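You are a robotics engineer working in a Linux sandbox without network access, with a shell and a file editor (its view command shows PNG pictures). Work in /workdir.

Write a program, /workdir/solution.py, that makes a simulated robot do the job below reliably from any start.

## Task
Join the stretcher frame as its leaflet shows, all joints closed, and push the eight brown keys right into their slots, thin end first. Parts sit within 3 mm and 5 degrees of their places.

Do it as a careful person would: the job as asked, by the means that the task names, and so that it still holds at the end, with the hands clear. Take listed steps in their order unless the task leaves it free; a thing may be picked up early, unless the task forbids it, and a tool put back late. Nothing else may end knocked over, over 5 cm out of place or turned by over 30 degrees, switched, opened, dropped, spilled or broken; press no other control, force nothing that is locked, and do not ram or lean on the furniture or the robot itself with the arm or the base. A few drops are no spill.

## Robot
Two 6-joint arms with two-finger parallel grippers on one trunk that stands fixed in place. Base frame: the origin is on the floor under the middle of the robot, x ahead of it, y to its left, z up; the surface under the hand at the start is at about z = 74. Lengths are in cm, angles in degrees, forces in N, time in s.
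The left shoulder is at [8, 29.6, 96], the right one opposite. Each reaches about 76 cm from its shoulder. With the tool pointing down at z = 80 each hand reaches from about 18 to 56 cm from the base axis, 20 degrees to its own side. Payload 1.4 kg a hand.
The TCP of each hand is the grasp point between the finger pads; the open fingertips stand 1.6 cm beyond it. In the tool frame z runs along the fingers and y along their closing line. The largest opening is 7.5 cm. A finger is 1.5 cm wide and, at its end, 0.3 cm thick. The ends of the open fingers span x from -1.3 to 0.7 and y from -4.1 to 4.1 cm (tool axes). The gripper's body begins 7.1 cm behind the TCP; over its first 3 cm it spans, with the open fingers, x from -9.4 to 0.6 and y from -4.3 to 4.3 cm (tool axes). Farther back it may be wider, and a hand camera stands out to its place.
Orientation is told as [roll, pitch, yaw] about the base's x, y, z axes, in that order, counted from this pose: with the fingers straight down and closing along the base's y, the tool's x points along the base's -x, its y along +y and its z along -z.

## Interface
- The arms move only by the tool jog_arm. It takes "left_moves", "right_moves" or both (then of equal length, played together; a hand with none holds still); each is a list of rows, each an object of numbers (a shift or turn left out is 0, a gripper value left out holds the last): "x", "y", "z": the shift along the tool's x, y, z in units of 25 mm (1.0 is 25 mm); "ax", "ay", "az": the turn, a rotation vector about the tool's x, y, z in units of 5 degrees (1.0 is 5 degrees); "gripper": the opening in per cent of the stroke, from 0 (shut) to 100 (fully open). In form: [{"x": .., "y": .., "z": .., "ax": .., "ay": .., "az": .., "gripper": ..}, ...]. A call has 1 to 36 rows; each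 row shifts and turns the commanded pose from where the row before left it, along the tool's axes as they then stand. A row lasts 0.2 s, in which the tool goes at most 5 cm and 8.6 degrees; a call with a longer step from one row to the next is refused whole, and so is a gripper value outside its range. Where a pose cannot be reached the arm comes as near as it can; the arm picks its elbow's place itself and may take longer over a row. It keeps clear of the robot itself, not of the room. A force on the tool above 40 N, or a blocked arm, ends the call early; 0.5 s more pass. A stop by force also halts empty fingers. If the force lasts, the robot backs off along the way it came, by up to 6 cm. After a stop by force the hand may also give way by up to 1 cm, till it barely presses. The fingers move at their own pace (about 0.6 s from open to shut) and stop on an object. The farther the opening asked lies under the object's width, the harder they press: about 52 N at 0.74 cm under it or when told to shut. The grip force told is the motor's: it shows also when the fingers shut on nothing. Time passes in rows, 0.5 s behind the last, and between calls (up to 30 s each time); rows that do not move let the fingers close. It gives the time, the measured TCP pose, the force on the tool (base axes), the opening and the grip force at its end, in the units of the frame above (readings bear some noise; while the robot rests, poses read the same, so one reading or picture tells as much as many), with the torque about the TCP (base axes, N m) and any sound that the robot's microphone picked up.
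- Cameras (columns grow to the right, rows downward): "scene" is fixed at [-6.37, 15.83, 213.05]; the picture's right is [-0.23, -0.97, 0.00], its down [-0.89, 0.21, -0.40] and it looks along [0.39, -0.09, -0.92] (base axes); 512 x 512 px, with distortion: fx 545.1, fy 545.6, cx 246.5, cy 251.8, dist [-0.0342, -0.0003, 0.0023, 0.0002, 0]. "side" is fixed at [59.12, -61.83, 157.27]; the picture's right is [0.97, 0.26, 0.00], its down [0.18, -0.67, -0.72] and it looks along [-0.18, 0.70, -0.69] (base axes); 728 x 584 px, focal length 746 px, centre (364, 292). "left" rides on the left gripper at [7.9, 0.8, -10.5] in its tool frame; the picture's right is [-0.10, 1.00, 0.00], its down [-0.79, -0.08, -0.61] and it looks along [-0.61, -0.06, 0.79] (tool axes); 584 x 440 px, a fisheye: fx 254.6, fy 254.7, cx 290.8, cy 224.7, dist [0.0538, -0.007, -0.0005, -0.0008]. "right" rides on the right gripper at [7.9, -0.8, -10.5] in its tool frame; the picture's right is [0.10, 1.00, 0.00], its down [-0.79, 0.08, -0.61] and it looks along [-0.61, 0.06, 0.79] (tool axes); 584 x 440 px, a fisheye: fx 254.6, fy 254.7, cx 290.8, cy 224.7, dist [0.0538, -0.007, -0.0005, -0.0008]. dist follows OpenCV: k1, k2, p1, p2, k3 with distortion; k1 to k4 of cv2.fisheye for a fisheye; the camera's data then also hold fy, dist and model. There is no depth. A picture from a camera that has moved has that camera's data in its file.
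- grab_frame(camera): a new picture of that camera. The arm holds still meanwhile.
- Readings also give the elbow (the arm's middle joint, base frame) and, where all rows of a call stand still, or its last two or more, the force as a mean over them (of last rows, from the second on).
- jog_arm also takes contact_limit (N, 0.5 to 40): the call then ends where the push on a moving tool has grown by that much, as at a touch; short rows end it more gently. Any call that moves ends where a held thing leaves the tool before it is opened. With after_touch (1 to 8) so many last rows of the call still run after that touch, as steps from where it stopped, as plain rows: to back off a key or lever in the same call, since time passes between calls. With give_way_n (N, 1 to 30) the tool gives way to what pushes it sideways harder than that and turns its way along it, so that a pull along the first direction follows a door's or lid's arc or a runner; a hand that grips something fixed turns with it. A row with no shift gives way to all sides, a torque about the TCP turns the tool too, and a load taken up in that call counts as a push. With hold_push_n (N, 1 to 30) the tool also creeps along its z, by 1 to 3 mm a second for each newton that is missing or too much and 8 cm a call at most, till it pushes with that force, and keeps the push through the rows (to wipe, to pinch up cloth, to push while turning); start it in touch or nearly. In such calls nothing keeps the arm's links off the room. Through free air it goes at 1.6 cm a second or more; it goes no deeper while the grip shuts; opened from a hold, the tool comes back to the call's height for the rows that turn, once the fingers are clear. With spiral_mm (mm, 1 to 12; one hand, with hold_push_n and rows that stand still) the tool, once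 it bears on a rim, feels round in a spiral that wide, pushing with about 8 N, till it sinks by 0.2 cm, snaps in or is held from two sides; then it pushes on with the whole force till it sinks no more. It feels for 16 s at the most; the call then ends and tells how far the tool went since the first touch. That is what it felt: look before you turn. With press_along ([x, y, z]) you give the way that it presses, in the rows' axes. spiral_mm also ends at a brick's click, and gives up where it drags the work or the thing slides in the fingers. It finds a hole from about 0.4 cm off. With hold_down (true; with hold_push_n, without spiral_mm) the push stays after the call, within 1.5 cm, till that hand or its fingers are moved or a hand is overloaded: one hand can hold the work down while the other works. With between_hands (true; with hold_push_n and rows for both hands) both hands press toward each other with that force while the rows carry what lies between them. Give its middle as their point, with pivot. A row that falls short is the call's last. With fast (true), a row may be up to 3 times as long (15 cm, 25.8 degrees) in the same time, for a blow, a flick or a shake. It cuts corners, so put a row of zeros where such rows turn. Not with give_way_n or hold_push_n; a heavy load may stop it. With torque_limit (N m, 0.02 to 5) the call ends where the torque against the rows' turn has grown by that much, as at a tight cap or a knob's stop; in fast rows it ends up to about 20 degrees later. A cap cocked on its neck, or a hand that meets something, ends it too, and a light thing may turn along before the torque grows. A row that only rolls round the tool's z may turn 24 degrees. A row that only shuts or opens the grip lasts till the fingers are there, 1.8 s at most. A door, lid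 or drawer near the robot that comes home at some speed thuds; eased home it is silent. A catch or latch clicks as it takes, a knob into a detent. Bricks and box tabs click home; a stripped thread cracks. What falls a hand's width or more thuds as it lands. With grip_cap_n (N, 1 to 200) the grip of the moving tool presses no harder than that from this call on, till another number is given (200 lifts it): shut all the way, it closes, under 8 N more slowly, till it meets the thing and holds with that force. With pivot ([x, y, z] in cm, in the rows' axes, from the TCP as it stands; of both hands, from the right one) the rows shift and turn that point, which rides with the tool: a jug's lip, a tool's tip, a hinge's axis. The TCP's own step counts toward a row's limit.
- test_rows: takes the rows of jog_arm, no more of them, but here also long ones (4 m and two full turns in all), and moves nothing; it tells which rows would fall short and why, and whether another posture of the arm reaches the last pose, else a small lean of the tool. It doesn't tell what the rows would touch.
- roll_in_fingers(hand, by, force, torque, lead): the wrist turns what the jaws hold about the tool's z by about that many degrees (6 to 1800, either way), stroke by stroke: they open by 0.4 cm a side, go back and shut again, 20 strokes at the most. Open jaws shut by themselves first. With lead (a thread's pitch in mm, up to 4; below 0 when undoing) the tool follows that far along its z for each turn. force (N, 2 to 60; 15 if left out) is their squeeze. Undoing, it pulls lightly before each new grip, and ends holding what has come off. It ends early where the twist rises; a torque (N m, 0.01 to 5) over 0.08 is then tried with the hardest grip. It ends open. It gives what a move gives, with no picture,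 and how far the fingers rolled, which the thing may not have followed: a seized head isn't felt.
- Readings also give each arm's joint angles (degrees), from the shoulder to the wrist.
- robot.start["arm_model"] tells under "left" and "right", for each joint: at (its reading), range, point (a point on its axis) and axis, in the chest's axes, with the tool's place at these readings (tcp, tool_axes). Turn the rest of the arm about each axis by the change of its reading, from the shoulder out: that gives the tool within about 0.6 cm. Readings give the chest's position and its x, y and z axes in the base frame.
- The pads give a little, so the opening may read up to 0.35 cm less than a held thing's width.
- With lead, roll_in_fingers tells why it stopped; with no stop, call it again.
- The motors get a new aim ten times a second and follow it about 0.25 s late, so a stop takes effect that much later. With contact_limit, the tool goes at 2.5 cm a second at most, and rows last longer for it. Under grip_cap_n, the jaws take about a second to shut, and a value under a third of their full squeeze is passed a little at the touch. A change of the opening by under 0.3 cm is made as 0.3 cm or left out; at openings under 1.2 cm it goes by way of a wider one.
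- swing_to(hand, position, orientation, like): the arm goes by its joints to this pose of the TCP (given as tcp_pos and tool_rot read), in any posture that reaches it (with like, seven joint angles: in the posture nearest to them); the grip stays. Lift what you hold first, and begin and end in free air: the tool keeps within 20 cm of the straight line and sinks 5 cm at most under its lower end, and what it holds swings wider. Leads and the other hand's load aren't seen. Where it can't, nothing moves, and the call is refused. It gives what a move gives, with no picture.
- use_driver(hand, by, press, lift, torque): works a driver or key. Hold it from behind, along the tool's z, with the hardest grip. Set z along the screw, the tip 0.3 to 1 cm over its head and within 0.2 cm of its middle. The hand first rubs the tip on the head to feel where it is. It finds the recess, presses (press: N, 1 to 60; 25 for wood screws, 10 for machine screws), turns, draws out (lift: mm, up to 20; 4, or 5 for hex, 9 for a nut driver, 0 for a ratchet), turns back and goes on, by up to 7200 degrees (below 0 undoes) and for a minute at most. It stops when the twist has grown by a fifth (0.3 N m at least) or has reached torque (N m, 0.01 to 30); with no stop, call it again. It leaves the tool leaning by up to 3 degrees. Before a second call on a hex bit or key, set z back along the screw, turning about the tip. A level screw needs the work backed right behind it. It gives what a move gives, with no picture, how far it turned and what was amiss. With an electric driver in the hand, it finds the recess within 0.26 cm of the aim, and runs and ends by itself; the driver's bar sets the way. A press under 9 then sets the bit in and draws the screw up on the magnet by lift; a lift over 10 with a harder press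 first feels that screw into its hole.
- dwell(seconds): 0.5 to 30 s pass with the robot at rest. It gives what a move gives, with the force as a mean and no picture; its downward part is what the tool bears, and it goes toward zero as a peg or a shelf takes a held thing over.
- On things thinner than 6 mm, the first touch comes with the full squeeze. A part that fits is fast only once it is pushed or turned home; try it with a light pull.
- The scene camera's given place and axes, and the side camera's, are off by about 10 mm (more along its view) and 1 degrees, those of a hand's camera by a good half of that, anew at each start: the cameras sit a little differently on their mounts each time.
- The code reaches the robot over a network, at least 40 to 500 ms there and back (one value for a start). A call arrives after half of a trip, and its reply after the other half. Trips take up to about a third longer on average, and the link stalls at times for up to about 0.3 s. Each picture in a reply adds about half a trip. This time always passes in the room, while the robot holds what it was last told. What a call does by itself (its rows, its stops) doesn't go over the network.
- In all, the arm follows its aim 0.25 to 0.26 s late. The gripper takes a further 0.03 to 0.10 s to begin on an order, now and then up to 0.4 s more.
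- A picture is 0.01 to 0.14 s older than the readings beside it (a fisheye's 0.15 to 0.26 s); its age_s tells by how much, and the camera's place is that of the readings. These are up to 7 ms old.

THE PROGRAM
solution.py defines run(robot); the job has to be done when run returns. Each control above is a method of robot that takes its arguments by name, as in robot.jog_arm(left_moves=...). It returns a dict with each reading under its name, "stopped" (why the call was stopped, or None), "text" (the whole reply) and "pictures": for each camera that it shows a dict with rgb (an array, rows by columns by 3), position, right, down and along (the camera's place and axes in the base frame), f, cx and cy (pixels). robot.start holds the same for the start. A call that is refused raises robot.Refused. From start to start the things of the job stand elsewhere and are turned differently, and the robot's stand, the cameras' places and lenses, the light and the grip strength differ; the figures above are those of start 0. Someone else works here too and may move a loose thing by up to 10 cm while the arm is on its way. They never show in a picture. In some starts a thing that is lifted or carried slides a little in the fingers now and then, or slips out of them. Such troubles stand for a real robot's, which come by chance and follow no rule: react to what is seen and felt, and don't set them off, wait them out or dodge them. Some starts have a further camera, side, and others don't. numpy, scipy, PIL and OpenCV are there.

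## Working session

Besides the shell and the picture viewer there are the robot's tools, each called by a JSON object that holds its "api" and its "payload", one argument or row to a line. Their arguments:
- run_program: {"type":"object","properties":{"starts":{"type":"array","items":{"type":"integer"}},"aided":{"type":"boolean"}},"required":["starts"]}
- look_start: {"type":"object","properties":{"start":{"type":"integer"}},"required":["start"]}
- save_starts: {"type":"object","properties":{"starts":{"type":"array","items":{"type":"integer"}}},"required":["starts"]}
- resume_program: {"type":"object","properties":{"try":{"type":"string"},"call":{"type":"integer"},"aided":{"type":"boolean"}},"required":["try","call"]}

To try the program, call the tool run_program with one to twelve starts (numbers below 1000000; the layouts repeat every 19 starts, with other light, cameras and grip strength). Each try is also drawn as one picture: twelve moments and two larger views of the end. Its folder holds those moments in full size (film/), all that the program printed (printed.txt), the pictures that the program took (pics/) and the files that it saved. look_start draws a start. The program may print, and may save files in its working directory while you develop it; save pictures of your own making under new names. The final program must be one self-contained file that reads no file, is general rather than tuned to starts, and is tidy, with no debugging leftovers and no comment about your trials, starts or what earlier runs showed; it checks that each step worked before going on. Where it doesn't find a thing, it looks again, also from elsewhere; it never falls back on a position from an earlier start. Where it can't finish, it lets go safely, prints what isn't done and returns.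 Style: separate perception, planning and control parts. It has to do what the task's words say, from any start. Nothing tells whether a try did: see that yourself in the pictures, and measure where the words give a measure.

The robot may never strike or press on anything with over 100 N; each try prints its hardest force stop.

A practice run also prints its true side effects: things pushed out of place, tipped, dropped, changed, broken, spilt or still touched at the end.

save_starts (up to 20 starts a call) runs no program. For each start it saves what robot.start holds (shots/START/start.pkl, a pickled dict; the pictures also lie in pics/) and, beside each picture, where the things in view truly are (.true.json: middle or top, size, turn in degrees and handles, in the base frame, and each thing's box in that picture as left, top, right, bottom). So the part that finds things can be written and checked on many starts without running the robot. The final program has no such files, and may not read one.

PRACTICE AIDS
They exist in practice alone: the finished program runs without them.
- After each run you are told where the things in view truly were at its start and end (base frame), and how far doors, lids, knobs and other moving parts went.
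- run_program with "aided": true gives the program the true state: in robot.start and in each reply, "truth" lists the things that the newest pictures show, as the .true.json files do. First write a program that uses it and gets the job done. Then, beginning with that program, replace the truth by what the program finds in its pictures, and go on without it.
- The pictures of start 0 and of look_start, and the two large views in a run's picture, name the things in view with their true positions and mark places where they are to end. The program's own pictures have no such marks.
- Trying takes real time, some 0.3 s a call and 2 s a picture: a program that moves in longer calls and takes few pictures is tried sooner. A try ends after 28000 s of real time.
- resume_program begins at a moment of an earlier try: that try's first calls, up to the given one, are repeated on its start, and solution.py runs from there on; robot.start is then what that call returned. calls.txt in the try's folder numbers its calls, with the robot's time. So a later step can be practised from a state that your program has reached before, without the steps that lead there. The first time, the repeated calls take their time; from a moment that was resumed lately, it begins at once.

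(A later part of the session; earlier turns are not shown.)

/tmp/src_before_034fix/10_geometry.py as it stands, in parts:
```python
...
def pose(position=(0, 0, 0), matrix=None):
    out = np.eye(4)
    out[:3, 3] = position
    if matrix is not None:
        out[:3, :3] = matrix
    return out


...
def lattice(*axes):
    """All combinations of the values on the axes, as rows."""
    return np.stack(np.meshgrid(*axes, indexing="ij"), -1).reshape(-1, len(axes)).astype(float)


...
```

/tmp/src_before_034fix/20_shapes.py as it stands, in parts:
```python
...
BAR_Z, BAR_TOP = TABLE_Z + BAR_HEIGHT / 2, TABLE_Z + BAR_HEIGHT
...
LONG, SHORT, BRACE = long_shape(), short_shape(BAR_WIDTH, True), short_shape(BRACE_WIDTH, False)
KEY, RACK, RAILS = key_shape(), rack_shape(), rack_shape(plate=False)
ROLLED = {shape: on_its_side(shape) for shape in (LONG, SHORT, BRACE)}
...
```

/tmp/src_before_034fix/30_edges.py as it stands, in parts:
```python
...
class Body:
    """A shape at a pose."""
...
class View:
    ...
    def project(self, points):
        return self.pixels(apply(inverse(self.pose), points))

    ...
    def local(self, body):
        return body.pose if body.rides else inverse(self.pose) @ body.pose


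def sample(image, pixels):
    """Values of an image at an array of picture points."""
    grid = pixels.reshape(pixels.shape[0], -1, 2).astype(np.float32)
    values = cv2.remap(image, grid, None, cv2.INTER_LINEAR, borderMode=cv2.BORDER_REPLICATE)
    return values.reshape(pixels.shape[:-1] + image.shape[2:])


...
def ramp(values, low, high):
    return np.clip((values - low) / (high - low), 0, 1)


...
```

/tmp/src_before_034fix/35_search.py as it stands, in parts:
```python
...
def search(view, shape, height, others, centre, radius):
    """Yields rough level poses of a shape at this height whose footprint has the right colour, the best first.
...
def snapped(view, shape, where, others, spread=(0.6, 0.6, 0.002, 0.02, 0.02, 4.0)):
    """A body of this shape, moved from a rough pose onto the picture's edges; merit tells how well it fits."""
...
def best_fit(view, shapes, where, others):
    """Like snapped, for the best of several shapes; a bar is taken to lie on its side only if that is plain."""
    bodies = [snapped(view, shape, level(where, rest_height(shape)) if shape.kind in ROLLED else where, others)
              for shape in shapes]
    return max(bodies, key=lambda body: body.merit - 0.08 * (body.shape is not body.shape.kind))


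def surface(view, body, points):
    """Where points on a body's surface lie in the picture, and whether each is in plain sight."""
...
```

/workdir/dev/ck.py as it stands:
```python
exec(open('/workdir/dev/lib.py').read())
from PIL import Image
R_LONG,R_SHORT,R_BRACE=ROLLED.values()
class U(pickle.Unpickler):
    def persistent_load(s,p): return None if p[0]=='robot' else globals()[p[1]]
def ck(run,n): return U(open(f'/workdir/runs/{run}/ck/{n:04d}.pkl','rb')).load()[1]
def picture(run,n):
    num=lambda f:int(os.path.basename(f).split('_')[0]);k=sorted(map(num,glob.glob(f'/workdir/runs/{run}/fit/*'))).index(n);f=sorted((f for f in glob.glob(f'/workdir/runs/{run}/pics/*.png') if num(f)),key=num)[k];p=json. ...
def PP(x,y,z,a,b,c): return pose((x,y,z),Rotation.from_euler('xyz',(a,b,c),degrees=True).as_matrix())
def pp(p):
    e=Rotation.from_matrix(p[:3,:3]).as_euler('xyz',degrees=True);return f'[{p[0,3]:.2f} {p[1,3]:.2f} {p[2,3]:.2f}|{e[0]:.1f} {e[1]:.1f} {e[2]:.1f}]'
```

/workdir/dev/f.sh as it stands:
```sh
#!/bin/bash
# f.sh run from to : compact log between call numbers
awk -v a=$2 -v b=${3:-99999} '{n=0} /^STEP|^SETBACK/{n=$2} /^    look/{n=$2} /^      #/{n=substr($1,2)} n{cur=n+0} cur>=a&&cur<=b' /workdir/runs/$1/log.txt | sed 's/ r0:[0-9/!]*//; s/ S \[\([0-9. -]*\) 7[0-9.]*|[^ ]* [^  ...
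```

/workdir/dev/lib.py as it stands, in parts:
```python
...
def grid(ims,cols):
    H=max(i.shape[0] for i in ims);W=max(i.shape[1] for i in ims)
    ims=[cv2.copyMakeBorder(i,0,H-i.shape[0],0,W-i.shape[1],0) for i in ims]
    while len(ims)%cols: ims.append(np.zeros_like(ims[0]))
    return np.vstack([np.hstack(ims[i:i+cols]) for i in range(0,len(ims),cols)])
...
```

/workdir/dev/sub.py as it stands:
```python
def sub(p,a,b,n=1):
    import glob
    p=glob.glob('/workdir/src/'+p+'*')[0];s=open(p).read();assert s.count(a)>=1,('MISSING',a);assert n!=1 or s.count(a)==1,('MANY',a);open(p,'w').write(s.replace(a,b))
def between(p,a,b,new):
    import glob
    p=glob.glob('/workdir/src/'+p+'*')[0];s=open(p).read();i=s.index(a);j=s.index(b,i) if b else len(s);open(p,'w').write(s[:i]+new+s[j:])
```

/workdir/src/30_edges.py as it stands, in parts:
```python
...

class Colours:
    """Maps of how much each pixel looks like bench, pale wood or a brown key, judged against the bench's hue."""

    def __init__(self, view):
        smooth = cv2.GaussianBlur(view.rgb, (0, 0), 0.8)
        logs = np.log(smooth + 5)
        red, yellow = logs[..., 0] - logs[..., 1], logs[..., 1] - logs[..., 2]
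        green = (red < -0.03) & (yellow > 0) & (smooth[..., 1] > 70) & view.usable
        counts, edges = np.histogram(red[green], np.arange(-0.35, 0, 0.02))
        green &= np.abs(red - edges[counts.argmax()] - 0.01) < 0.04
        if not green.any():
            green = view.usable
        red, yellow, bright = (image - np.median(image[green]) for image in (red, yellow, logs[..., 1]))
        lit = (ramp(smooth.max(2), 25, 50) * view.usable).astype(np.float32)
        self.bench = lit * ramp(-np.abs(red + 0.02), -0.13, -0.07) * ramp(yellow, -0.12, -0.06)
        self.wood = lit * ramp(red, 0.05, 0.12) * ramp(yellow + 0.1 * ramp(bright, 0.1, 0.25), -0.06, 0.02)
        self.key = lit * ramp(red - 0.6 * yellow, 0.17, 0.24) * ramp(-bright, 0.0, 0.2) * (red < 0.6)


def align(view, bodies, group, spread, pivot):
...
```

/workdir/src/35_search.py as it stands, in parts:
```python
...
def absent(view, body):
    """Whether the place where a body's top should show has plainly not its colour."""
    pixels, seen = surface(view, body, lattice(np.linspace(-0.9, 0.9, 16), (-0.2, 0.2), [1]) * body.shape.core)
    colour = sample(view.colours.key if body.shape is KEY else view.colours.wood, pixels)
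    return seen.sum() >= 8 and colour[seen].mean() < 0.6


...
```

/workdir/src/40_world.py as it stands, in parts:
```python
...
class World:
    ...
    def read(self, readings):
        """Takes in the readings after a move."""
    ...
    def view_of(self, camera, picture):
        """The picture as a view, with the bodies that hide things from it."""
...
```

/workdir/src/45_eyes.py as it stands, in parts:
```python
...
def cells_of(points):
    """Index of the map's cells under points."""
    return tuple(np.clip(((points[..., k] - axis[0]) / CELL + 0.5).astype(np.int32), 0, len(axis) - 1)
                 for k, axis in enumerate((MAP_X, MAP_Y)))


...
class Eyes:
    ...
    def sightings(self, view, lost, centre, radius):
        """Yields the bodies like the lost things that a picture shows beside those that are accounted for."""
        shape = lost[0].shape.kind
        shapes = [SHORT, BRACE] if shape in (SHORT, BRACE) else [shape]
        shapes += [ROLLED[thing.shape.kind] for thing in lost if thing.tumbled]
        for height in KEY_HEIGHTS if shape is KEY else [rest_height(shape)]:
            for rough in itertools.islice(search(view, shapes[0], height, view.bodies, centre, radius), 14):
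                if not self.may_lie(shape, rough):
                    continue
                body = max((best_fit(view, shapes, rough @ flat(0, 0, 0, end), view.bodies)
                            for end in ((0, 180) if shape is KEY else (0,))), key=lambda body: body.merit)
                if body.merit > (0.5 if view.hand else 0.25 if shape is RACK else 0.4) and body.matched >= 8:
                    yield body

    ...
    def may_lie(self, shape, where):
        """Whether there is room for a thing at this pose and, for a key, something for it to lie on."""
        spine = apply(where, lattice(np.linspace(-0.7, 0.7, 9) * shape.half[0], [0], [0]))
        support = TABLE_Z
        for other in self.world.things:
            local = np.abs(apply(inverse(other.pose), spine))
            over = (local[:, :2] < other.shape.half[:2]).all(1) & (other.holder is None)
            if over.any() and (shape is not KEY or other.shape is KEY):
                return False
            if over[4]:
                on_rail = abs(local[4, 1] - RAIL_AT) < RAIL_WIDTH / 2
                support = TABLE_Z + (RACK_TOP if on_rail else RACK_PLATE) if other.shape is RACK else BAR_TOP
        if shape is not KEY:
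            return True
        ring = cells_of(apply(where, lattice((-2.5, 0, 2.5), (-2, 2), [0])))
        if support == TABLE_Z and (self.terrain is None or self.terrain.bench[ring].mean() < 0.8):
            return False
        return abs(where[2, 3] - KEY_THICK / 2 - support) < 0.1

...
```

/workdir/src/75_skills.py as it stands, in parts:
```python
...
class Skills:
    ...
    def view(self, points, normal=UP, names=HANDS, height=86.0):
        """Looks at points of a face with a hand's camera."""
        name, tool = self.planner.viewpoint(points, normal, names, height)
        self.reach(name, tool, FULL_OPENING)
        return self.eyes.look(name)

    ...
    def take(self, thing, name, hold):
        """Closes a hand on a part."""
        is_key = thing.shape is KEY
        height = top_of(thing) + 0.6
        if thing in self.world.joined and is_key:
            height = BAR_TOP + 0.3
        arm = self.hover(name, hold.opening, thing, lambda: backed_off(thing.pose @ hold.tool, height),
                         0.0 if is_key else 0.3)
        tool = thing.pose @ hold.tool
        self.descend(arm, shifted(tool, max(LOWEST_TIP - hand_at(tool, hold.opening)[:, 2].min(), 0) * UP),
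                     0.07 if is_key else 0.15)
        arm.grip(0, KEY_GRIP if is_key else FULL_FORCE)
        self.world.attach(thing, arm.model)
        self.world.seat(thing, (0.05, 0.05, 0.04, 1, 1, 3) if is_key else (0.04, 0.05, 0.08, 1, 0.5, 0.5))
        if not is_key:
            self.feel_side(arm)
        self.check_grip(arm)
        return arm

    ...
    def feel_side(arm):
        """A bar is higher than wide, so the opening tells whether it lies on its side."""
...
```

View /workdir/pics/m.png

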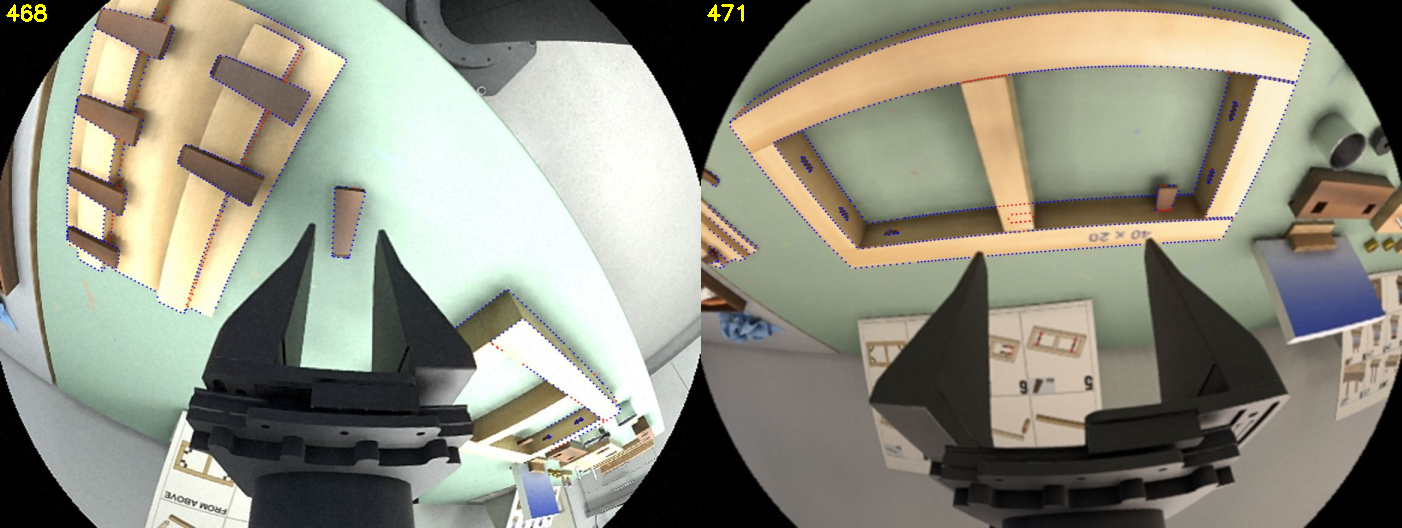

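```bash
cd /workdir && sed -n 33,72p src/35_search.py; cat > /tmp/t.py <<'EOF'
exec(open('/workdir/dev/ck.py').read())
np.set_printoptions(precision=2,suppress=True)
for run,n,i in (('035_start47',468,4),('035_start39',1140,5),('035_start47',471,4),('035_start39',1143,5),('035_start47',473,4)):
    J=ck(run,n);W=J.world;p,cam=picture(run,n);v=W.view_of(cam,p);t=W.all[i]
    b=Body(t.shape,t.pose);v.bodies=v.bodies+[b]
    px,seen=surface(v,b,lattice(np.linspace(-0.9,0.9,16),(-0.2,0.2),[1])*b.shape.core)
    print(run,n,seen.sum(),'wood',sample(v.colours.wood,px)[seen].mean(),'bench',sample(v.colours.bench,px)[seen].mean(),sample(v.rgb,px)[seen].mean(0))
    v.bodies=v.bodies[:-1]
    b=best_fit(v,[t.shape],t.pose,v.bodies);print('  at last place',b.matched,b.shown,round(b.merit,2),J.eyes.may_lie(t.shape,b.pose))
    for r in itertools.islice(search(v,SHORT,BAR_Z,v.bodies,t.pose[:3,3],22),3): print('   rough',pp(r),J.eyes.may_lie(SHORT,r))
EOF
python3 /tmp/t.py
```

```text
@functools.cache
def stencil(shape, yaw, step):
    """Weights that are positive on a shape's footprint and negative on a ring around it."""
    corners = apply(flat(0, 0, 0, yaw), shape.corners)[..., 1::-1] / step
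    half = int(np.abs(corners).max()) + 5
    inside = np.zeros((2 * half + 1,) * 2, np.uint8)
    for block in corners:
        cv2.fillConvexPoly(inside, cv2.convexHull(np.rint(16 * (block + half)).astype(np.int32)), 1, shift=4)
    ring, core = cv2.dilate(inside, disc(3)) - inside, cv2.erode(inside, disc(1))
    return (core / core.sum() - ring / ring.sum()).astype(np.float32)


def search(view, shape, height, others, centre, radius):
    """Yields rough level poses of a shape at this height whose footprint has the right colour, the best first.

    Only the square of this radius about the centre is searched; others are the bodies that are accounted for.
    """
    length, width = 2 * shape.half[:2]
    step = 0.16 if shape is KEY else 0.33
    xs, ys = (np.arange(c - radius - length / 2, c + radius + length / 2, step) for c in centre[:2])
    if shape is KEY:
        image, others = view.colours.key, [body for body in others if body.shape.material[0] != WOOD]
    else:
        image = cv2.morphologyEx(view.colours.wood, cv2.MORPH_CLOSE, disc(4 if view.fisheye else 1))
    hidden = np.maximum(silhouette(view, others), ~view.usable)
    levels = height + 0.8 * shape.corners[0, :2, 2]
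    column = np.min([overhead(view, np.maximum(image, hidden), xs, ys, z) for z in levels], 0)
    unknown = np.min([overhead(view, hidden, xs, ys, z) for z in levels], 0)
    evidence = column * (2 - unknown) - 1
    yaws = np.arange(0, 180, 2 if shape.kind is LONG else 6)
    scores = np.array([cv2.filter2D(evidence, -1, stencil(shape, yaw, step)) for yaw in yaws])
    best, cells = scores.max(0), np.stack(np.broadcast_arrays(xs[:, None], ys, height), -1)
    while best.max() > 1.1:
        i, j = np.unravel_index(best.argmax(), best.shape)
        found = flat(*cells[i, j], yaws[scores[:, i, j].argmax()])
        near = np.abs(apply(inverse(found), cells))
        best[(near[..., 0] < 0.7 * length) & (near[..., 1] < 0.9 * width)] = 0
        yield found


035_start47 468 10 wood 0.014333919 bench 0.0 [254.56 254.14 253.6 ]
  at last place 9 16 0.45 True
035_start39 1140 16 wood 0.07517424 bench 0.0384216 [254.7  254.58 251.28]
  at last place 17 35 0.26 True
035_start47 471 32 wood 1.0 bench 0.0 [230.3  191.5  141.78]
  at last place 106 109 0.89 True
   rough [43.27 26.09 75.70|0.0 0.0 0.0] False
035_start39 1143 32 wood 1.0 bench 0.0 [234.2  209.24 170.42]
  at last place 102 137 0.71 True
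   rough [44.09 44.47 75.70|0.0 0.0 0.0] False
035_start47 473 32 wood 0.6833528 bench 0.2291226 [254.39 251.16 206.44]
  at last place 47 52 0.78 True
```

```bash
cd /workdir && cat > /tmp/e3.py <<'EOF'
exec(open('/workdir/dev/sub.py').read())
sub('30','''class Colours:
    """Maps of how much each pixel looks like bench, pale wood or a brown key, judged against the bench's hue."""
''','''class Colours:
    """Maps of how much each pixel looks like bench, pale wood or a brown key, judged against the bench's hue.

    Where a pixel glares, it is too bright for its hue to tell.
    """
''')
sub('30','''* (red < 0.6)
''','''* (red < 0.6)
        self.glare = ramp(smooth[..., :2].min(2), 240, 250)
''')
sub('35','''    colour = sample(view.colours.key if body.shape is KEY else view.colours.wood, pixels)
''','''    colours = view.colours
    colour = sample(colours.key if body.shape is KEY else np.maximum(colours.wood, colours.glare), pixels)
''')
sub('45','''        shapes += [ROLLED[thing.shape.kind] for thing in lost if thing.tumbled]
''','''        shapes += [ROLLED[thing.shape.kind] for thing in lost if thing.tumbled]
        for thing in lost:
            if view.hand and thing in self.world.joined and shape is not KEY:
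                body = snapped(view, thing.shape, thing.pose, view.bodies)
                if body.share > 0.7 and body.matched >= 40:
                    yield body
''')
sub('45','''            over = (local[:, :2] < other.shape.half[:2]).all(1)''','''            over = (local[:, :2] < other.shape.core[:2]).all(1)''')
EOF
python3 /tmp/e3.py; grep -n "core" src/20_shapes.py; W=200 dev/f.sh 035_start49 45 112 | grep -v "^#.*w=[4-7]" | cut -c1-200 | head -70
```

```text
67:        self.half, self.core = np.abs(self.corners).max((0, 1)), np.abs(self.corners[0]).max(0)
126:    return TABLE_Z if shape is RACK else TABLE_Z + shape.core[2]
look 47 left 0.4s S1:24/26 L2:129/163 s3:114/124 s4:183/184 b5:125/130 k7:5/9 
STEP 47 t=120.9 S1(64.5,11.2,102)f8.0 L2(35.0,-5.4,-87)f3.3 s3(37.2,40.0,76)f3.0 s4(45.0,19.7,-1)f3.2 b5(58.5,43.0,109)f0.0
bring L2[34.95 -5.42 75.70|-0.0 0.0 -87.2]
bring s3[37.19 40.03 75.70|0.0 -0.0 75.5]
take s3[37.19 40.03 75.70|0.0 -0.0 75.5] left hold(at0.1 flip0 p0 sk0)
look 49 left 0.4s S1:78/78 s3:227/244 b5:111/114 
SETBACK 49 the part has moved ['<genexpr>','join','g','bring','g','bring','g','take','hover']
STEP 49 t=126.4 S1(64.5,11.2,102)f8.0 L2(34.9,-5.4,-87)f3.3 s3(40.1,35.1,78)f1.0 s4(45.0,19.8,-1)f3.2 b5(58.5,43.0,109)f0.0
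bring S1[64.45 11.23 75.70|-0.0 -0.0 101.6]
bring b5[58.48 43.00 75.70|-0.0 -0.0 109.5]
take b5[58.48 43.00 75.70|-0.0 -0.0 109.5] left hold(at0.1 flip0 p0 sk-8)
look 51 left 0.1s s3:113/115 b5:204/230 
#57 l n=2 [58.85,41.94,76.32] r=[-6.4,2.1,110.3] F=[-0.4,-0.4,3.0] w=2.54
#58 l n=3 [58.72,41.82,76.87] r=[-6.2,2.1,110.3] F=[1.5,1.0,-1.6] w=2.54
look 59 left 0.1s s3:99/102 b5:122/128 
held b5 [58.46 42.97 76.28|-7.6 0.9 109.3] grip [-0.12 0.01 0.69|-179.7 -0.6 180.0] T[58.4,41.8,76.3] 19.0
#60 l n=36 [45.47,6.25,77.51] r=[-3.9,0.8,-62.3] F=[-1.9,1.4,-0.5] w=2.54
#61 l n=11 [44.16,1.39,77.06] r=[-2.5,-1.6,-118.6] F=[1.6,-2.3,-1.3] w=2.54
look 62 left 0.4s S1:24/26 L2:187/204 s4:31/33 b5:116/126 
held b5 [44.76 1.62 76.55|-0.8 -0.2 -119.6] grip [-0.12 0.00 0.65|-179.9 -0.2 180.0] T[44.2,0.7,76.5] 150.0
lay left [45.05 1.33 75.70|0.0 0.0 -120.0]
#63 l n=1 [44.53,0.94,77.41] r=[-1.6,-1.5,-118.9] F=[0.3,0.3,-0.2] w=2.54
#64 l n=1 [44.37,1.05,77.06] r=[-1.8,-1.4,-118.9] F=[1.1,-0.9,-0.7] w=2.54
#65 l n=3 [44.39,1.16,76.26] r=[-1.8,-1.4,-118.9] F=[-1.4,2.4,-0.5] w=2.54
#66 l n=1 [44.38,1.22,76.13] r=[-1.7,-1.2,-118.9] F=[0.5,-1.9,1.6] w=2.54
#67 l n=2 [44.49,1.19,76.14] r=[-1.6,-1.3,-119.0] F=[-1.9,2.0,-0.1] w=3.83
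#68 l n=6 [44.32,1.23,79.98] r=[-1.7,-1.2,-119.3] F=[2.6,-2.1,-1.2] w=3.83
look 69 left 0.5s S1:94/98 L2:166/180 s4:68/73 b5:172/178 k6:14/25 
STEP 69 t=165.1 S1(64.5,11.2,102)f8.0 L2(34.9,-5.4,-87)f5.3 s3(40.2,35.1,78)f1.2 s4(45.0,19.8,-1)f3.3 b5(44.9,1.3,-120)f0.0
bring S1[64.46 11.23 75.70|-0.0 -0.0 101.6]
take S1[64.46 11.23 75.70|-0.0 -0.0 101.6] left hold(at-0.1 flip1 p-24 sk-21)
look 71 left 0.2s S1:205/230 L2:105/107 s4:107/107 b5:81/82 
look 75 left 0.2s S1:205/222 L2:97/99 s4:102/103 b5:76/77 
#78 l n=2 [63.54,10.77,77.01] r=[19.7,-23.8,-85.8] F=[-3.4,2.4,5.9] w=3.32
SETBACK 78 the bar lies on another face ['<genexpr>','join','g','bring','g','take','feel_side']
put_down left
#79 l n=1 [63.54,10.66,77.17] r=[19.9,-23.8,-86.0] F=[2.7,-1.1,4.4] w=3.32
look 82 left 0.2s S1R:195/210 L2:111/114 s4:98/103 b5:83/83 
STEP 82 t=185.7 S1R(64.6,11.2,102)f8.0 L2(35.0,-5.4,-87)f8.0 s3(40.2,35.1,78)f1.2 s4(45.0,19.8,-1)f3.3 b5(44.9,1.4,-120)f0.0
view [64.58 11.21 77.2 ]
look 84 left 0.3s S1R:128/249! L2:49/49 s4:78/88 b5:34/36 
STEP 84 t=189.2 S1R(64.6,11.2,102)f8.0 L2(35.0,-5.4,-87)f8.0 s3(40.2,35.1,78)f1.2 s4(45.0,19.8,-1)f3.3 b5(44.9,1.4,-120)f0.0
bring S1R[64.59 11.19 75.60|-0.0 0.8 101.6]
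take S1R[64.59 11.19 75.60|-0.0 0.8 101.6] left hold(at4.6 flip0 p-12 sk-15)
look 86 left 0.2s S1R:142/227 s3:64/67 s4:148/152 b5:72/72 
look 89 left 0.2s S1R:159/243 s3:61/65 s4:138/141 b5:82/83 
#93 l n=2 [63.27,15.04,76.44] r=[-12.6,14.4,99.7] F=[1.7,0.6,2.3] w=3.21
SETBACK 93 the bar lies on another face ['<genexpr>','right_bars','g','bring','g','take','feel_side']
put_down left
look 96 left 0.2s S1:256/279 s3:67/70 s4:153/157 b5:78/78 
STEP 96 t=218.4 S1(64.6,11.2,103)f8.0 L2(35.0,-5.4,-87)f8.0 s3(40.2,35.1,78)f1.2 s4(45.0,19.8,-1)f3.9 b5(44.9,1.4,-120)f0.0
bring L2[34.96 -5.39 75.70|-0.0 0.0 -87.2]
bring s3[40.20 35.10 75.70|0.0 -0.0 77.9]
take s3[40.20 35.10 75.70|0.0 -0.0 77.9] left hold(at-0.1 flip1 p0 sk0)
look 98 left 0.2s S1:207/216 s3:171/182 s4:54/59 k9:9/22!
#102 l n=2 [39.83,34.5,75.9] r=[-1.4,-0.9,-101.1] F=[1.2,-0.4,1.5] w=3.16
#103 l n=3 [39.61,34.47,76.76] r=[-1.4,-0.9,-101.2] F=[1.2,0.3,-1.5] w=3.16
look 104 left 0.2s S1:209/217 s3:131/138 s4:46/47 k9:9/22!
held s3 [39.93 35.13 76.57|-0.2 -0.0 77.7] grip [0.04 0.01 0.64|179.9 -0.3 -0.1] T[39.8,34.3,76.5] 167.0
#105 l n=21 [44.86,40.11,77.58] r=[-1.4,1.8,0.7] F=[0.6,-0.1,-1.3] w=3.16
look 106 left 0.3s S1:99/102 s3:128/137 s4:168/175 b5:30/31 k13:4/8!
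held s3 [44.97 41.06 77.13|-0.0 0.2 179.3] grip [0.04 0.00 0.65|-179.9 -0.0 0.1] T[44.9,40.0,77.0] -91.0
lay left [45.05 41.20 75.70|0.0 0.0 180.0]
#107 l n=1 [45.01,40.22,77.57] r=[-1.5,2.1,1.3] F=[-2.3,-0.3,0.8] w=3.16
#108 l n=4 [44.78,40.34,76.37] r=[-1.5,2.2,1.5] F=[0.4,-0.4,-0.5] w=3.16
#109 l n=1 [44.84,40.27,76.22] r=[-1.5,2.4,1.5] F=[-2.6,-1.0,0.9] w=3.16
look 112 left 0.3s S1:99/102 s3:175/182 s4:191/197 b5:37/40 k13:3/7!
STEP 112 t=251.4 S1(64.6,11.2,103)f8.0 L2(35.0,-5.4,-87)f8.0 s3(44.9,41.3,-180)f1.2 s4(45.0,19.8,-1)f7.9 b5(44.9,1.4,-120)f0.0
bring L2[34.96 -5.39 75.70|-0.0 -0.0 -87.2]
take L2[34.96 -5.39 75.70|-0.0 -0.0 -87.2] left hold(at0.1 flip0 p0 sk0)
```

```bash
cd /workdir && cat > /tmp/e4.py <<'EOF'
exec(open('/workdir/dev/sub.py').read())
sub('75','''        if not is_key:
            self.feel_side(arm)
''','''        if not is_key and (thing.tumbled or not hold.skew):
            self.feel_side(arm)
''')
EOF
python3 /tmp/e4.py; W=330 dev/f.sh 035_start47 95 99;  W=330 dev/f.sh 035_start48 229 234; W=260 dev/f.sh 035_start44 408 430
```

```text
#95 l n=3 [64.56,10.67,78.28] r=[-22.5,15.7,87.2] F=[3.2,0.0,0.1] w=3.19
look 96 left 0.1s S1:116/116 b4:91/101 
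held S1 [65.23 5.98 76.13|15.8 0.2 -88.2] grip [2.68 0.15 2.66|173.7 -14.1 -0.1] T[65.4,6.9,76.2] 92.0
#97 l n=36 [44.32,18.0,82.71] r=[-13.6,13.6,-27.6] F=[1.7,-0.7,-1.8] w=3.19 g=53.6 EVENT ['left hand out of reach,approached as far as the arm can: row 34 (row 34: joint 4 at its end (1 is at the shoulder); short by 0.4 cm and 6.0 degrees)']
SETBACK 97 left hand out of reach,approached as far as the arm can ['<genexpr>','join','g','bring','carry','move','play','send']
put_down left
#98 l n=1 [43.9,18.16,83.11] r=[-13.7,13.9,-27.6] F=[3.3,-1.0,-3.1] w=3.19
#99 l n=24 [56.7,30.99,79.13] r=[-5.7,15.7,89.9] F=[-3.8,-0.2,-2.1] w=3.19
#229 l n=11 [34.3,21.47,76.73] r=[-0.8,-37.9,0.0] F=[-0.3,1.2,0.4] w=2.52
#230 l n=1 [34.31,21.52,76.71] r=[-0.8,-38.0,0.2] F=[-0.4,-0.1,-0.5] w=2.52
#231 l n=2 [34.36,21.47,76.74] r=[-0.8,-38.2,0.1] F=[0.0,0.2,0.3] w=3.84
#232 l n=7 [32.23,21.38,79.95] r=[-1.3,-38.5,-0.1] F=[1.4,0.0,-0.9] w=3.84 g=0.0 EVENT ["left hand out of reach,approached as far as the arm can: row 5 (row 5: the arm would meet the robot's body; short by 0.4 cm and 0.0 degrees)"]
SETBACK 232 left hand out of reach,approached as far as the arm can ['<genexpr>','join','g','bring','g','lay','set_down','withdraw','move','play','send']
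#233 l n=2 [32.23,21.38,79.95] r=[-1.3,-38.5,-0.1] F=[2.0,-0.4,-0.4] w=3.84 g=0.1 EVENT ["left hand out of reach,approached as far as the arm can: row 1 (row 1: the arm would meet the robot's body; short by 0.7 cm and 0.0 degrees)"]
#234 l n=7 [32.72,21.53,84.84] r=[-1.2,-38.5,0.5] F=[0.1,-0.4,-1.0] w=3.84
STEP 234 t=362.0 s4[ 0.15  0.04 -0.38] s5[-0.    0.02 -0.24] b3[-0.1   2.55  0.08] L2[0.57 5.63 0.01] keys 
slide b3[40.17 23.42 75.70|0.0 0.0 -180.0] left hold(at-0.1 flip1 p0 sk0) c0.2
take b3[40.17 23.42 75.70|0.0 0.0 -180.0] left hold(at-0.1 flip1 p0 sk0)
#408 l n=6 [40.8,-3.41,75.77] r=[0.4,0.3,28.3] F=[0.4,-0.1,0.2] w=1.7
#409 l n=4 [40.85,-3.3,76.89] r=[0.8,0.2,28.3] F=[-0.5,0.4,0.1] w=1.7
look 410 left 0.6s L1:107/107 S2:25/27 s3:59/64 s4:71/74 b5:88/89 k7:27/28 
held k7 [42.59 -1.55 75.34|0.1 -0.0 31.6] grip [-2.09 0.06 1.45|179.9 -0.0 178.7] T[42.9,-1.9,75.4] -58.0
#411 l n=26 [44.39,38.94,77.84] r=[2.0,1.1,-2.3] F=[-1.7,-0.2,0.2] w=1.7
look 412 left 0.3s L1:115/122 S2:133/133 s3:183/196 s4:50/50 b5:145/152 k7:21/27 
held k7 [46.41 39.30 76.52|0.7 1.3 0.9] grip [-2.05 0.06 1.54|179.9 -1.6 178.7] T[46.6,38.9,76.5] -88.0 tip [-1.19  0.06  0.77] open 0.09
enter left slot(S2,13.2)
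#413 l n=2 [44.13,38.96,77.7] r=[1.5,0.6,-2.7] F=[2.1,0.5,-1.0] w=1.7
#414 l n=1 [44.34,38.98,77.82] r=[1.6,0.3,-2.7] F=[-0.6,0.1,-1.2] w=1.7
#415 l n=3 [44.26,38.88,77.06] r=[1.3,-0.5,-2.7] F=[0.3,0.4,-0.6] w=1.7
#416 l n=1 [44.39,38.86,77.02] r=[1.3,-0.5,-2.7] F=[-1.5,-0.3,0.6] w=1.7
seek left slot(S2,13.2)
#417 l n=6 [44.45,38.9,76.95] r=[1.2,-0.9,-2.6] F=[1.5,1.0,0.3] w=0.0 g=0.2 EVENT ['stopped in row 4 (left hand): the held thing left the tool; the commanded pose is now the measured one']
SETBACK 417 stopped in row 4 (left hand): the held thing left the tool; the commanded pose is now the measured one ['<genexpr>','key_up','g','bring','<lambda>','g','enter','g','seek','grip','send']
#418 l n=2 [44.43,38.87,76.92] r=[1.2,-0.8,-2.6] F=[-0.2,0.7,0.1] w=2.62
#419 l n=5 [44.39,38.86,80.18] r=[1.2,-0.8,-2.6] F=[2.1,1.0,-1.2] w=2.62
look 420 left 1.0s L1:135/144 S2:171/176 s3:173/206 s4:76/76 b5:126/128 
STEP 420 t=765.7 s3[0.02 0.08 0.07] s4[-0.12  0.02  0.12] b5[-0.1   0.04  0.07] L1[0.01 0.13 0.12] keys 
bring k7[45.86 39.34 74.25|-0.0 0.0 1.7]
take k7[45.86 39.34 74.25|-0.0 0.0 1.7] left hold(at-1.9 flip0 p7 sk0)
#421 l n=2 [43.65,38.91,77.97] r=[1.6,-5.1,-0.7] F=[1.5,0.7,-0.8] w=3.2
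look 422 left 0.3s L1:150/153 S2:152/153 s3:156/175 s4:53/53 b5:139/140 
#423 l n=3 [43.77,39.01,76.63] r=[1.5,-6.3,-0.1] F=[0.5,0.3,0.0] w=3.2
#424 l n=1 [43.75,38.96,76.48] r=[1.4,-6.2,-0.1] F=[-0.2,-0.2,0.9] w=3.2
look 425 left 0.3s L1:127/128 S2:140/140 s3:156/163 s4:41/41 b5:147/148 
look 426 left 0.3s L1:127/128 S2:140/140 s3:155/163 s4:41/41 b5:147/148 
#427 l n=1 [43.75,38.96,76.47] r=[1.4,-6.2,-0.1] F=[-0.7,-0.2,0.0] w=3.2
#428 l n=1 [43.81,38.84,76.5] r=[1.4,-6.3,-0.1] F=[-0.4,-0.9,0.5] w=3.2
#429 l n=1 [43.8,38.8,76.5] r=[1.4,-6.2,-0.1] F=[0.6,0.6,-0.4] w=3.2
#430 l n=3 [43.85,38.72,75.56] r=[1.2,-5.9,0.2] F=[-1.2,0.3,0.6] w=3.2
```

```bash
cd /workdir && ls runs/035_start44 runs/035_start44/pics | head -20; grep -c "left the tool" runs/034*/log.txt runs/032*/log.txt | grep -v ":0"; grep -E "^ *(take|lay|pull|view|slide|press|squeeze) " runs/035_start44/log.txt | awk '{for(i=1;i<=NF;i++) if($i ~ /\[/){s=$i; y=$(i+1); break}; if (y+0>40) print}' | cut -c1-120 | head -20
```

```text
runs/035_start44:
calls.txt
ck
film
film.png
fit
log.txt
pics
printed.txt
solution.py

runs/035_start44/pics:
000_left.json
000_left.png
000_right.json
000_right.png
000_scene.json
000_scene.png
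000_side.json
000_side.png
runs/034_start0/log.txt:2
runs/034_start16/log.txt:2
runs/032_start16/log.txt:2
runs/032_start3/log.txt:2
  view [ 44.24 -13.15  75.87]
  view [ 44.3  -13.29  75.87]
  view [ 44.35 -13.37  75.87]
  view [37.9  46.71 75.76] [0.25 0.97 0.  ]
  view [37.78 46.6  75.76] [0.24 0.97 0.  ]
  take s3[37.43 45.04 75.70|0.0 0.0 -14.1] left hold(at0.1 flip0 p0 sk0)
  lay left [37.00 50.53 75.70|0.0 0.0 -0.0]
  take s3[36.90 50.51 75.70|0.0 -0.0 -0.0] left hold(at0.1 flip0 p0 sk0)
  take s3[42.83 48.84 75.70|-0.0 -0.0 0.1] left hold(at0.1 flip0 p0 sk0)
  lay left [39.80 44.40 75.70|0.0 0.0 120.0]
  take s3[40.02 44.47 75.70|-0.0 -0.0 118.7] left hold(at-0.1 flip1 p0 sk0)
  lay left [39.82 44.59 75.70|0.0 0.0 179.8]
  view [39.81 42.89 75.76] [-0. -1.  0.]
  slide s3[39.83 44.48 75.70|0.0 0.0 179.7] left hold(at-0.1 flip1 p12 sk0) c0.6
  take s3[39.83 44.48 75.70|0.0 0.0 179.7] left hold(at-0.1 flip1 p12 sk0)
  view [42.84 41.94 76.68]
  view [43.46 41.79 76.68]
  squeeze slot(s3,3.2) k12[39.16 42.41 75.70|-0.1 -0.4 95.8] left hold(at0.4 flip0 p0 sk0) c1.5
  squeeze slot(s3,-3.2) k8[45.38 42.14 75.69|0.1 -0.8 82.9] left hold(at0.4 flip0 p0 sk0) c2.2
  view [42.98 41.66 76.7 ]
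```

```bash
cd /workdir && W=170 dev/f.sh 035_start44 120 150 | cut -c1-170; ls runs/035_start44/fit | head -70 | tail -45 | tr '\n' ' '
```

```text
#120 l n=2 [51.43,25.11,76.77] r=[-1.3,14.1,-92.6] F=[-2.0,0.8,0.9] w=4.48
#121 l n=6 [51.3,24.34,80.18] r=[-1.7,14.3,-92.9] F=[0.3,0.3,-1.6] w=4.48
look 122 left 0.2s L1:217/246 S2:170/170 b5:156/164
STEP 122 t=269.4 L1(28.6,26.0,-90)f8.0 S2(51.0,26.1,90)f2.3 s3(36.9,50.5,-0)f3.2 s4(37.0,-1.6,-179)f1.8 b5(56.7,35.2,-90)f0.0
bring s3[36.90 50.51 75.70|0.0 -0.0 -0.0]
take s3[36.90 50.51 75.70|0.0 -0.0 -0.0] left hold(at0.1 flip0 p0 sk0)
#123 l n=17 [36.86,50.16,81.2] r=[1.8,2.3,-2.5] F=[-1.1,-0.6,-0.2] w=4.8
look 124 left 0.4s L1:138/141 S2:132/139 s3:126/147 
SETBACK 124 the part has moved ['<genexpr>','join','g','bring','g','take','hover']
STEP 124 t=275.2 L1[-0.21  5.58  0.27] keys 
bring s3[42.83 48.84 75.70|-0.0 -0.0 0.1]
take s3[42.83 48.84 75.70|-0.0 -0.0 0.1] left hold(at0.1 flip0 p0 sk0)
#125 l n=5 [42.99,48.67,81.3] r=[2.1,1.2,-2.1] F=[-2.3,-0.4,-0.1] w=4.8
look 126 left 0.2s L1:51/51 S2:220/225 s3:171/181 b5:27/27
#127 l n=4 [42.76,48.25,79.56] r=[1.3,2.1,-1.9] F=[0.1,0.5,1.2] w=4.8
#128 l n=1 [42.88,48.15,79.35] r=[0.9,1.5,-1.9] F=[-0.3,0.6,0.1] w=4.8
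#129 l n=1 [42.83,48.28,79.36] r=[0.9,1.5,-1.8] F=[-0.7,-0.4,0.2] w=4.8
look 130 left 0.2s L1:43/47 S2:200/206 s3:183/189 b5:22/22
#131 l n=1 [43.01,48.4,79.51] r=[1.1,1.3,-1.7] F=[-2.2,-1.0,-0.4] w=4.8
#132 l n=1 [42.88,48.4,79.44] r=[1.0,1.4,-1.7] F=[1.5,0.2,0.3] w=4.8
#133 l n=8 [42.95,48.51,76.3] r=[1.0,1.4,-1.8] F=[0.1,0.0,-0.1] w=4.8
#134 l n=1 [42.76,48.47,76.15] r=[0.9,1.5,-1.8] F=[0.8,-0.1,0.1] w=4.8
#135 l n=2 [42.8,48.5,76.16] r=[0.7,1.7,-1.8] F=[-0.3,-1.5,0.5] w=3.17
#136 l n=4 [42.78,48.64,77.05] r=[1.0,1.7,-1.9] F=[-1.1,-1.0,-1.5] w=3.17
look 137 left 0.2s L1:9/9 S2:161/162 s3:137/146 b5:19/19
held s3 [42.88 49.02 76.53|-0.5 0.8 -0.0] grip [0.00 -0.02 0.59|179.7 -0.6 -179.9] T[43.0,48.5,76.6] 90.0
#138 l n=24 [39.62,44.0,77.34] r=[1.3,-2.6,117.8] F=[0.8,1.5,-1.2] w=3.17
look 139 left 0.2s L1:253/253 S2:185/196 s3:142/146 b5:29/30
held s3 [39.62 44.73 77.04|0.2 -0.9 119.8] grip [0.00 -0.02 0.59|179.9 -0.7 -179.9] T[39.7,44.3,77.1] -150.0
lay left [39.80 44.40 75.70|0.0 0.0 120.0]
#140 l n=1 [39.77,43.68,77.29] r=[1.2,-2.1,118.1] F=[1.0,0.6,-1.3] w=3.17
#141 l n=1 [39.82,43.64,77.38] r=[1.1,-1.7,118.1] F=[0.9,0.9,-1.1] w=3.17
#142 l n=4 [39.83,43.65,76.2] r=[0.9,-1.7,118.1] F=[-1.3,-1.9,-0.1] w=3.17
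#143 l n=1 [39.87,43.64,76.15] r=[0.8,-1.7,118.0] F=[0.5,-0.6,0.1] w=3.17
#144 l n=2 [39.78,43.59,76.03] r=[0.8,-1.6,118.1] F=[0.5,0.6,-0.1] w=4.45
#145 l n=6 [39.8,43.66,80.14] r=[0.6,-2.1,118.0] F=[-0.9,0.3,-0.6] w=4.45
look 146 left 0.2s L1:206/206 S2:201/202 s3:183/186 b5:71/72
STEP 146 t=308.1 L1[-0.23  5.58  0.3 ] keys 
bring s3[40.02 44.47 75.70|-0.0 -0.0 118.7]
take s3[40.02 44.47 75.70|-0.0 -0.0 118.7] left hold(at-0.1 flip1 p0 sk0)
#147 l n=30 [40.22,44.09,81.03] r=[-0.1,2.5,-63.2] F=[-0.5,0.7,0.1] w=4.77
look 148 left 0.2s L1:217/235 S2:87/89 s3:177/181 b5:29/33
#149 l n=4 [40.33,43.98,79.62] r=[-0.2,2.0,-63.6] F=[1.1,-0.2,1.2] w=4.77
#150 l n=1 [40.34,43.89,79.49] r=[-0.2,2.0,-63.7] F=[-0.9,0.2,0.6] w=4.77
079_left.jpg 086_left.jpg 088_left.jpg 095_left.jpg 097_left.jpg 1008_left.jpg 1010_left.jpg 1023_left.jpg 1026_left.jpg 1029_left.jpg 1033_left.jpg 1035_left.jpg 1037_left.jpg 1039_left.jpg 103_left.jpg 1043_left.jpg 1056_left.jpg 105_left.jpg 1060_left.jpg 1062_left.jpg 1064_left.jpg 113_left.jpg 116_left.jpg 122_left.jpg 124_left.jpg 126_left.jpg 130_left.jpg 137_left.jpg 139_left.jpg 146_left.jpg 148_left.jpg 154_left.jpg 156_left.jpg 163_left.jpg 165_left.jpg 167_left.jpg 171_left.jpg 176_left.jpg 180_left.jpg 188_left.jpg 191_left.jpg 193_left.jpg 197_left.jpg 200_right.jpg 208_right.jpg 
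```

```bash
cd /workdir && cat src/55_space.py | sed -n 28,158p; cat > /tmp/t.py <<'EOF'
exec(open('/workdir/dev/ck.py').read())
J=ck('035_start44',124);T=J.eyes.terrain
im=np.clip((T.top-74)*13,0,255).astype(np.uint8);im=cv2.cvtColor(im,cv2.COLOR_GRAY2BGR);im[T.bench]=(0,120,0)
for c in((34,56.5),(42,56.5)):
    i,j=cells_of(np.array(c));cv2.circle(im,(int(j),int(i)),8,(0,0,255),1)
im=cv2.resize(im[40:300,380:590][::-1,::-1],None,fx=2.5,fy=2.5,interpolation=cv2.INTER_NEAREST)
n=max(int(os.path.basename(f).split('_')[0]) for f in glob.glob('runs/035_start44/fit/*scene*') if int(os.path.basename(f).split('_')[0])<124)
p,_=picture('035_start44',n);v=J.world.view_of('scene',p);c=v.project(np.array([[40,56.5,75.]]))[0].astype(int)
s=cv2.resize(p['rgb'][max(c[1]-70,0):c[1]+60,max(c[0]-60,0):c[0]+70,::-1],None,fx=5,fy=5,interpolation=cv2.INTER_CUBIC)
cv2.imwrite('pics/m.png',grid([im,s],2))
EOF
python3 /tmp/t.py
```

```text
def hand_at(tools, openings):
    """Points on the hand at each pose."""
    local = HAND_POINTS + np.asarray(openings)[..., None, None] * HAND_SPREAD
    return local @ np.swapaxes(tools[..., :3, :3], -1, -2) + tools[..., None, :3, 3]


def in_reach(hand, tools):
    """The poses, drawn toward the arm's base as far as its elbow and wrist need, and kept off the robot's stand."""
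    inward = unit((hand.kinematics.base - tools[..., :3, 3]) * (1, 1, 0))
    for _ in range(20):
        joints = hand.joints_for(tools)
        tools = shifted(tools, 0.4 * inward * ((joints[..., 2:3] < 39) | (joints[..., 3:4] > hand.kinematics.range[3, 1] - 2)))
    points = hand_at(tools, hand.opening)
    nearest = np.where(points[..., 2] < STAND_TOP, points[..., 0], np.inf).min(-1)
    return shifted(tools, np.maximum(STAND_X - nearest, 0)[..., None] * (1, 0, 0))


class Space:
    """Height maps of what is in the way: hard for what stays, soft for what may be there, loose for the parts."""

    def __init__(self, terrain, loose=(), fixed=(), shunned=()):
        self.bench, self.things, self.shunned = terrain.bench, list(loose), shunned
        self.soft = cv2.dilate(terrain.top, disc(2))
        self.hard = np.minimum(self.soft, SURE_HEIGHT)
        self.hard[MAP_X < STAND_X] = STAND_TOP
        self.loose = np.full_like(self.hard, TABLE_Z)
        self.labels = np.zeros(self.hard.shape, np.int32)
        for thing in fixed:
            self.draw(self.hard, thing, 0)
        for index, thing in enumerate(loose):
            self.draw(self.loose, thing, 1 << index)
        self.tight = cv2.erode(self.hard, disc(1))

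    def draw(self, heights, thing, label):
        margin = 0 if thing.shape is RACK else 0.25
        for block in apply(thing.pose, thing.shape.corners[thing.shape.material != HOLE]):
            hull = cv2.convexHull(np.stack(cells_of(block)[::-1], 1))
            mask = cv2.fillConvexPoly(np.zeros(heights.shape, np.uint8), hull, 1)
            mask = cv2.polylines(mask, [hull], True, 1, 2 if margin else 1) > 0
            heights[mask] = np.maximum(heights[mask], block[:, 2].max() + margin)
            self.labels[mask] |= label

    def rate(self, hand, tools, openings, least=LEAST_MARGIN):
        """The cost of having the tool at each pose, and the loose things that it would touch, as bits."""
        margins = np.minimum(hand.margins(tools), hand.margins(shifted(tools, 3 * UP)) + 1)
        cost, touched = np.full(margins.shape, np.inf), np.zeros(margins.shape, np.int32)
        ok = margins >= least
        points = hand_at(tools[ok], np.broadcast_to(openings, margins.shape)[ok])
        cells, z = cells_of(points), points[..., 2]
        touched[ok] = np.bitwise_or.reduce(np.where(z < self.loose[cells], self.labels[cells], 0), -1)
        doubtful = (z < self.soft[cells]).mean(-1)
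        cost[ok] = np.where((z < (self.tight if least == DARING else self.hard)[cells]).any(-1), np.inf,
                            2 * (doubtful > 0) + 20 * doubtful + (np.maximum(10 - margins[ok], 0) / 6) ** 2)
        for failed in (tool for other, tool in self.shunned if other is hand):
            apart = np.abs(tools - failed)
            cost += 4 * np.exp(-apart[..., :2, 3].sum(-1) / 5 - apart[..., :3, :3].sum((-2, -1)))
        return cost + BLOCKED * (touched != 0) + 10 * (least == DARING), touched

    def rate_holds(self, hand, poses, holds, least=LEAST_MARGIN):
        """Like rate, for each of the holds on a part at each of the poses."""
        cost, touched = self.rate(hand, poses[..., None, :, :] @ holds.tools, holds.openings, least)
        return cost + holds.costs, touched

    def free_holds(self, hand, poses, holds, least=LEAST_MARGIN):
        """The cost of the holds that touch nothing at these poses."""
        cost, touched = self.rate_holds(hand, poses, holds, least)
        return np.where(touched, np.inf, cost)

    def named(self, bits):
        return [thing for index, thing in enumerate(self.things) if bits >> index & 1]

    def room(self):
        """The distance from each cell to the nearest thing."""
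        free = np.maximum(self.hard, self.loose) <= TABLE_Z
        return cv2.distanceTransform(free.astype(np.uint8), cv2.DIST_L2, 5) * CELL

    def rise(self, points, clearance, heights=None):
        """How far each row of points must rise to clear what lies under it."""
        cells = cells_of(points)
        under = np.maximum(self.hard, self.loose)[cells] if heights is None else heights[cells]
        return (under + clearance - points[..., 2]).max(-1)

    def travel(self, hand, target, opening):
        """Poses for the empty hand on its way to the target, by its joints and over everything."""
        start, end = hand.joints, hand.kinematics.solve(hand.reading_for(target))
        count = int(max(np.abs(end - start).max() / 8, norm(target[:3, 3] - hand.tool[:3, 3]) / 3)) + 2
        tools = np.array([hand.tool_at(joints) for joints in np.linspace(start, end, count)])
        points = hand_at(tools, max(opening, hand.opening))
        way = np.r_[0, np.cumsum(np.linalg.norm(np.diff(tools[:, :3, 3], axis=0), axis=1))]
        doubt = np.minimum(self.rise(points, 1.0, self.soft), np.minimum(way, way[-1] - way))
        lifts = maximum_filter1d(np.maximum(self.rise(points, 1.5), 0), 3)
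        return list(in_reach(hand, shifted(tools, np.maximum(lifts, doubt)[:, None] * UP))) + [target]

    def carry(self, hand, thing, goal):
        """Poses for the hand that take the thing in it to right above a goal, or None if there is no way."""
        to_tool, start = inverse(thing.grip), thing.pose
        base = hand.kinematics.base
        first, last = hand.joints, hand.joints_for(goal @ to_tool)
        expected = (last - first)[[0, 5]] @ hand.kinematics.axes[[0, 5], 2]
        turn = expected + wrap(yaw_of(goal) - yaw_of(start) - expected)
        tilt = rot_vector(level(start, 0)[:3, :3].T @ start[:3, :3])
        ends = np.array([start[:2, 3], goal[:2, 3]])
        vias = [ends.mean(0)] + list(base[:2] + lattice((30, 36, 42), (-18, -12, -6, 0, 6)) * (1, np.sign(base[1])))
        sway = 1.0 + 0.12 * np.abs(footprint(thing.shape)[:, 0])
        options = []
        for via, care in itertools.product(vias, (1, 0)):
            legs = np.linalg.norm(ends - via, axis=1)
            spin = abs(turn) / 6
            for share in (0, 1) if via is not vias[0] else (0,):
                marks = np.cumsum([0, legs[0] + spin * (1 - share) / 2, spin * share, legs[1] + spin * (1 - share) / 2])
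                marks += np.arange(4) * 1e-3
                steps = np.linspace(0, marks[-1], int(marks[-1] / 1.5) + 2)
                x, y = (np.interp(steps, marks, (a, b, b, c)) for a, b, c in zip(ends[0], via, ends[1]))
                yaw = yaw_of(start) + turn * np.interp(steps, marks, (0, (1 - share) / 2, (1 + share) / 2, 1))
                tilts = Rotation.from_rotvec(np.outer(1 - steps / marks[-1], tilt), degrees=True).as_matrix()
                poses = flat(x, y, TABLE_Z, yaw)
                poses[:, :3, :3] = poses[:, :3, :3] @ tilts
                load = apply(poses, footprint(thing.shape))
                over = np.maximum(self.hard, self.loose)[cells_of(load)] > TABLE_Z
                lifts = np.maximum(self.rise(load, LOW_LIFT + care * over * sway), self.rise(hand_at(poses @ to_tool, hand.opening), 0.9))
                lifts = maximum_filter1d(lifts, 5)
                lifts[0], lifts[-1] = (max(lift, p[2, 3] + 0.8 - TABLE_Z) for lift, p in zip(lifts[[0, -1]], (start, goal)))
                tools = shifted(poses, lifts[:, None] * UP) @ to_tool
                doubt = (self.rise(load + lifts[:, None, None] * UP, 0, self.soft) > 0).sum()
                smooth = np.abs(np.diff(hand.joints_for(tools), axis=0)).max() < 40
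                if smooth and hand.margins(tools).min() >= -1 and load[..., 0].min() > STAND_X + 2:
                    options.append((marks[-1] + 6 * lifts.max() + 30 * doubt + 25 * (1 - care), list(tools)))
        return min(options, key=lambda option: option[0])[1] if options else None
```

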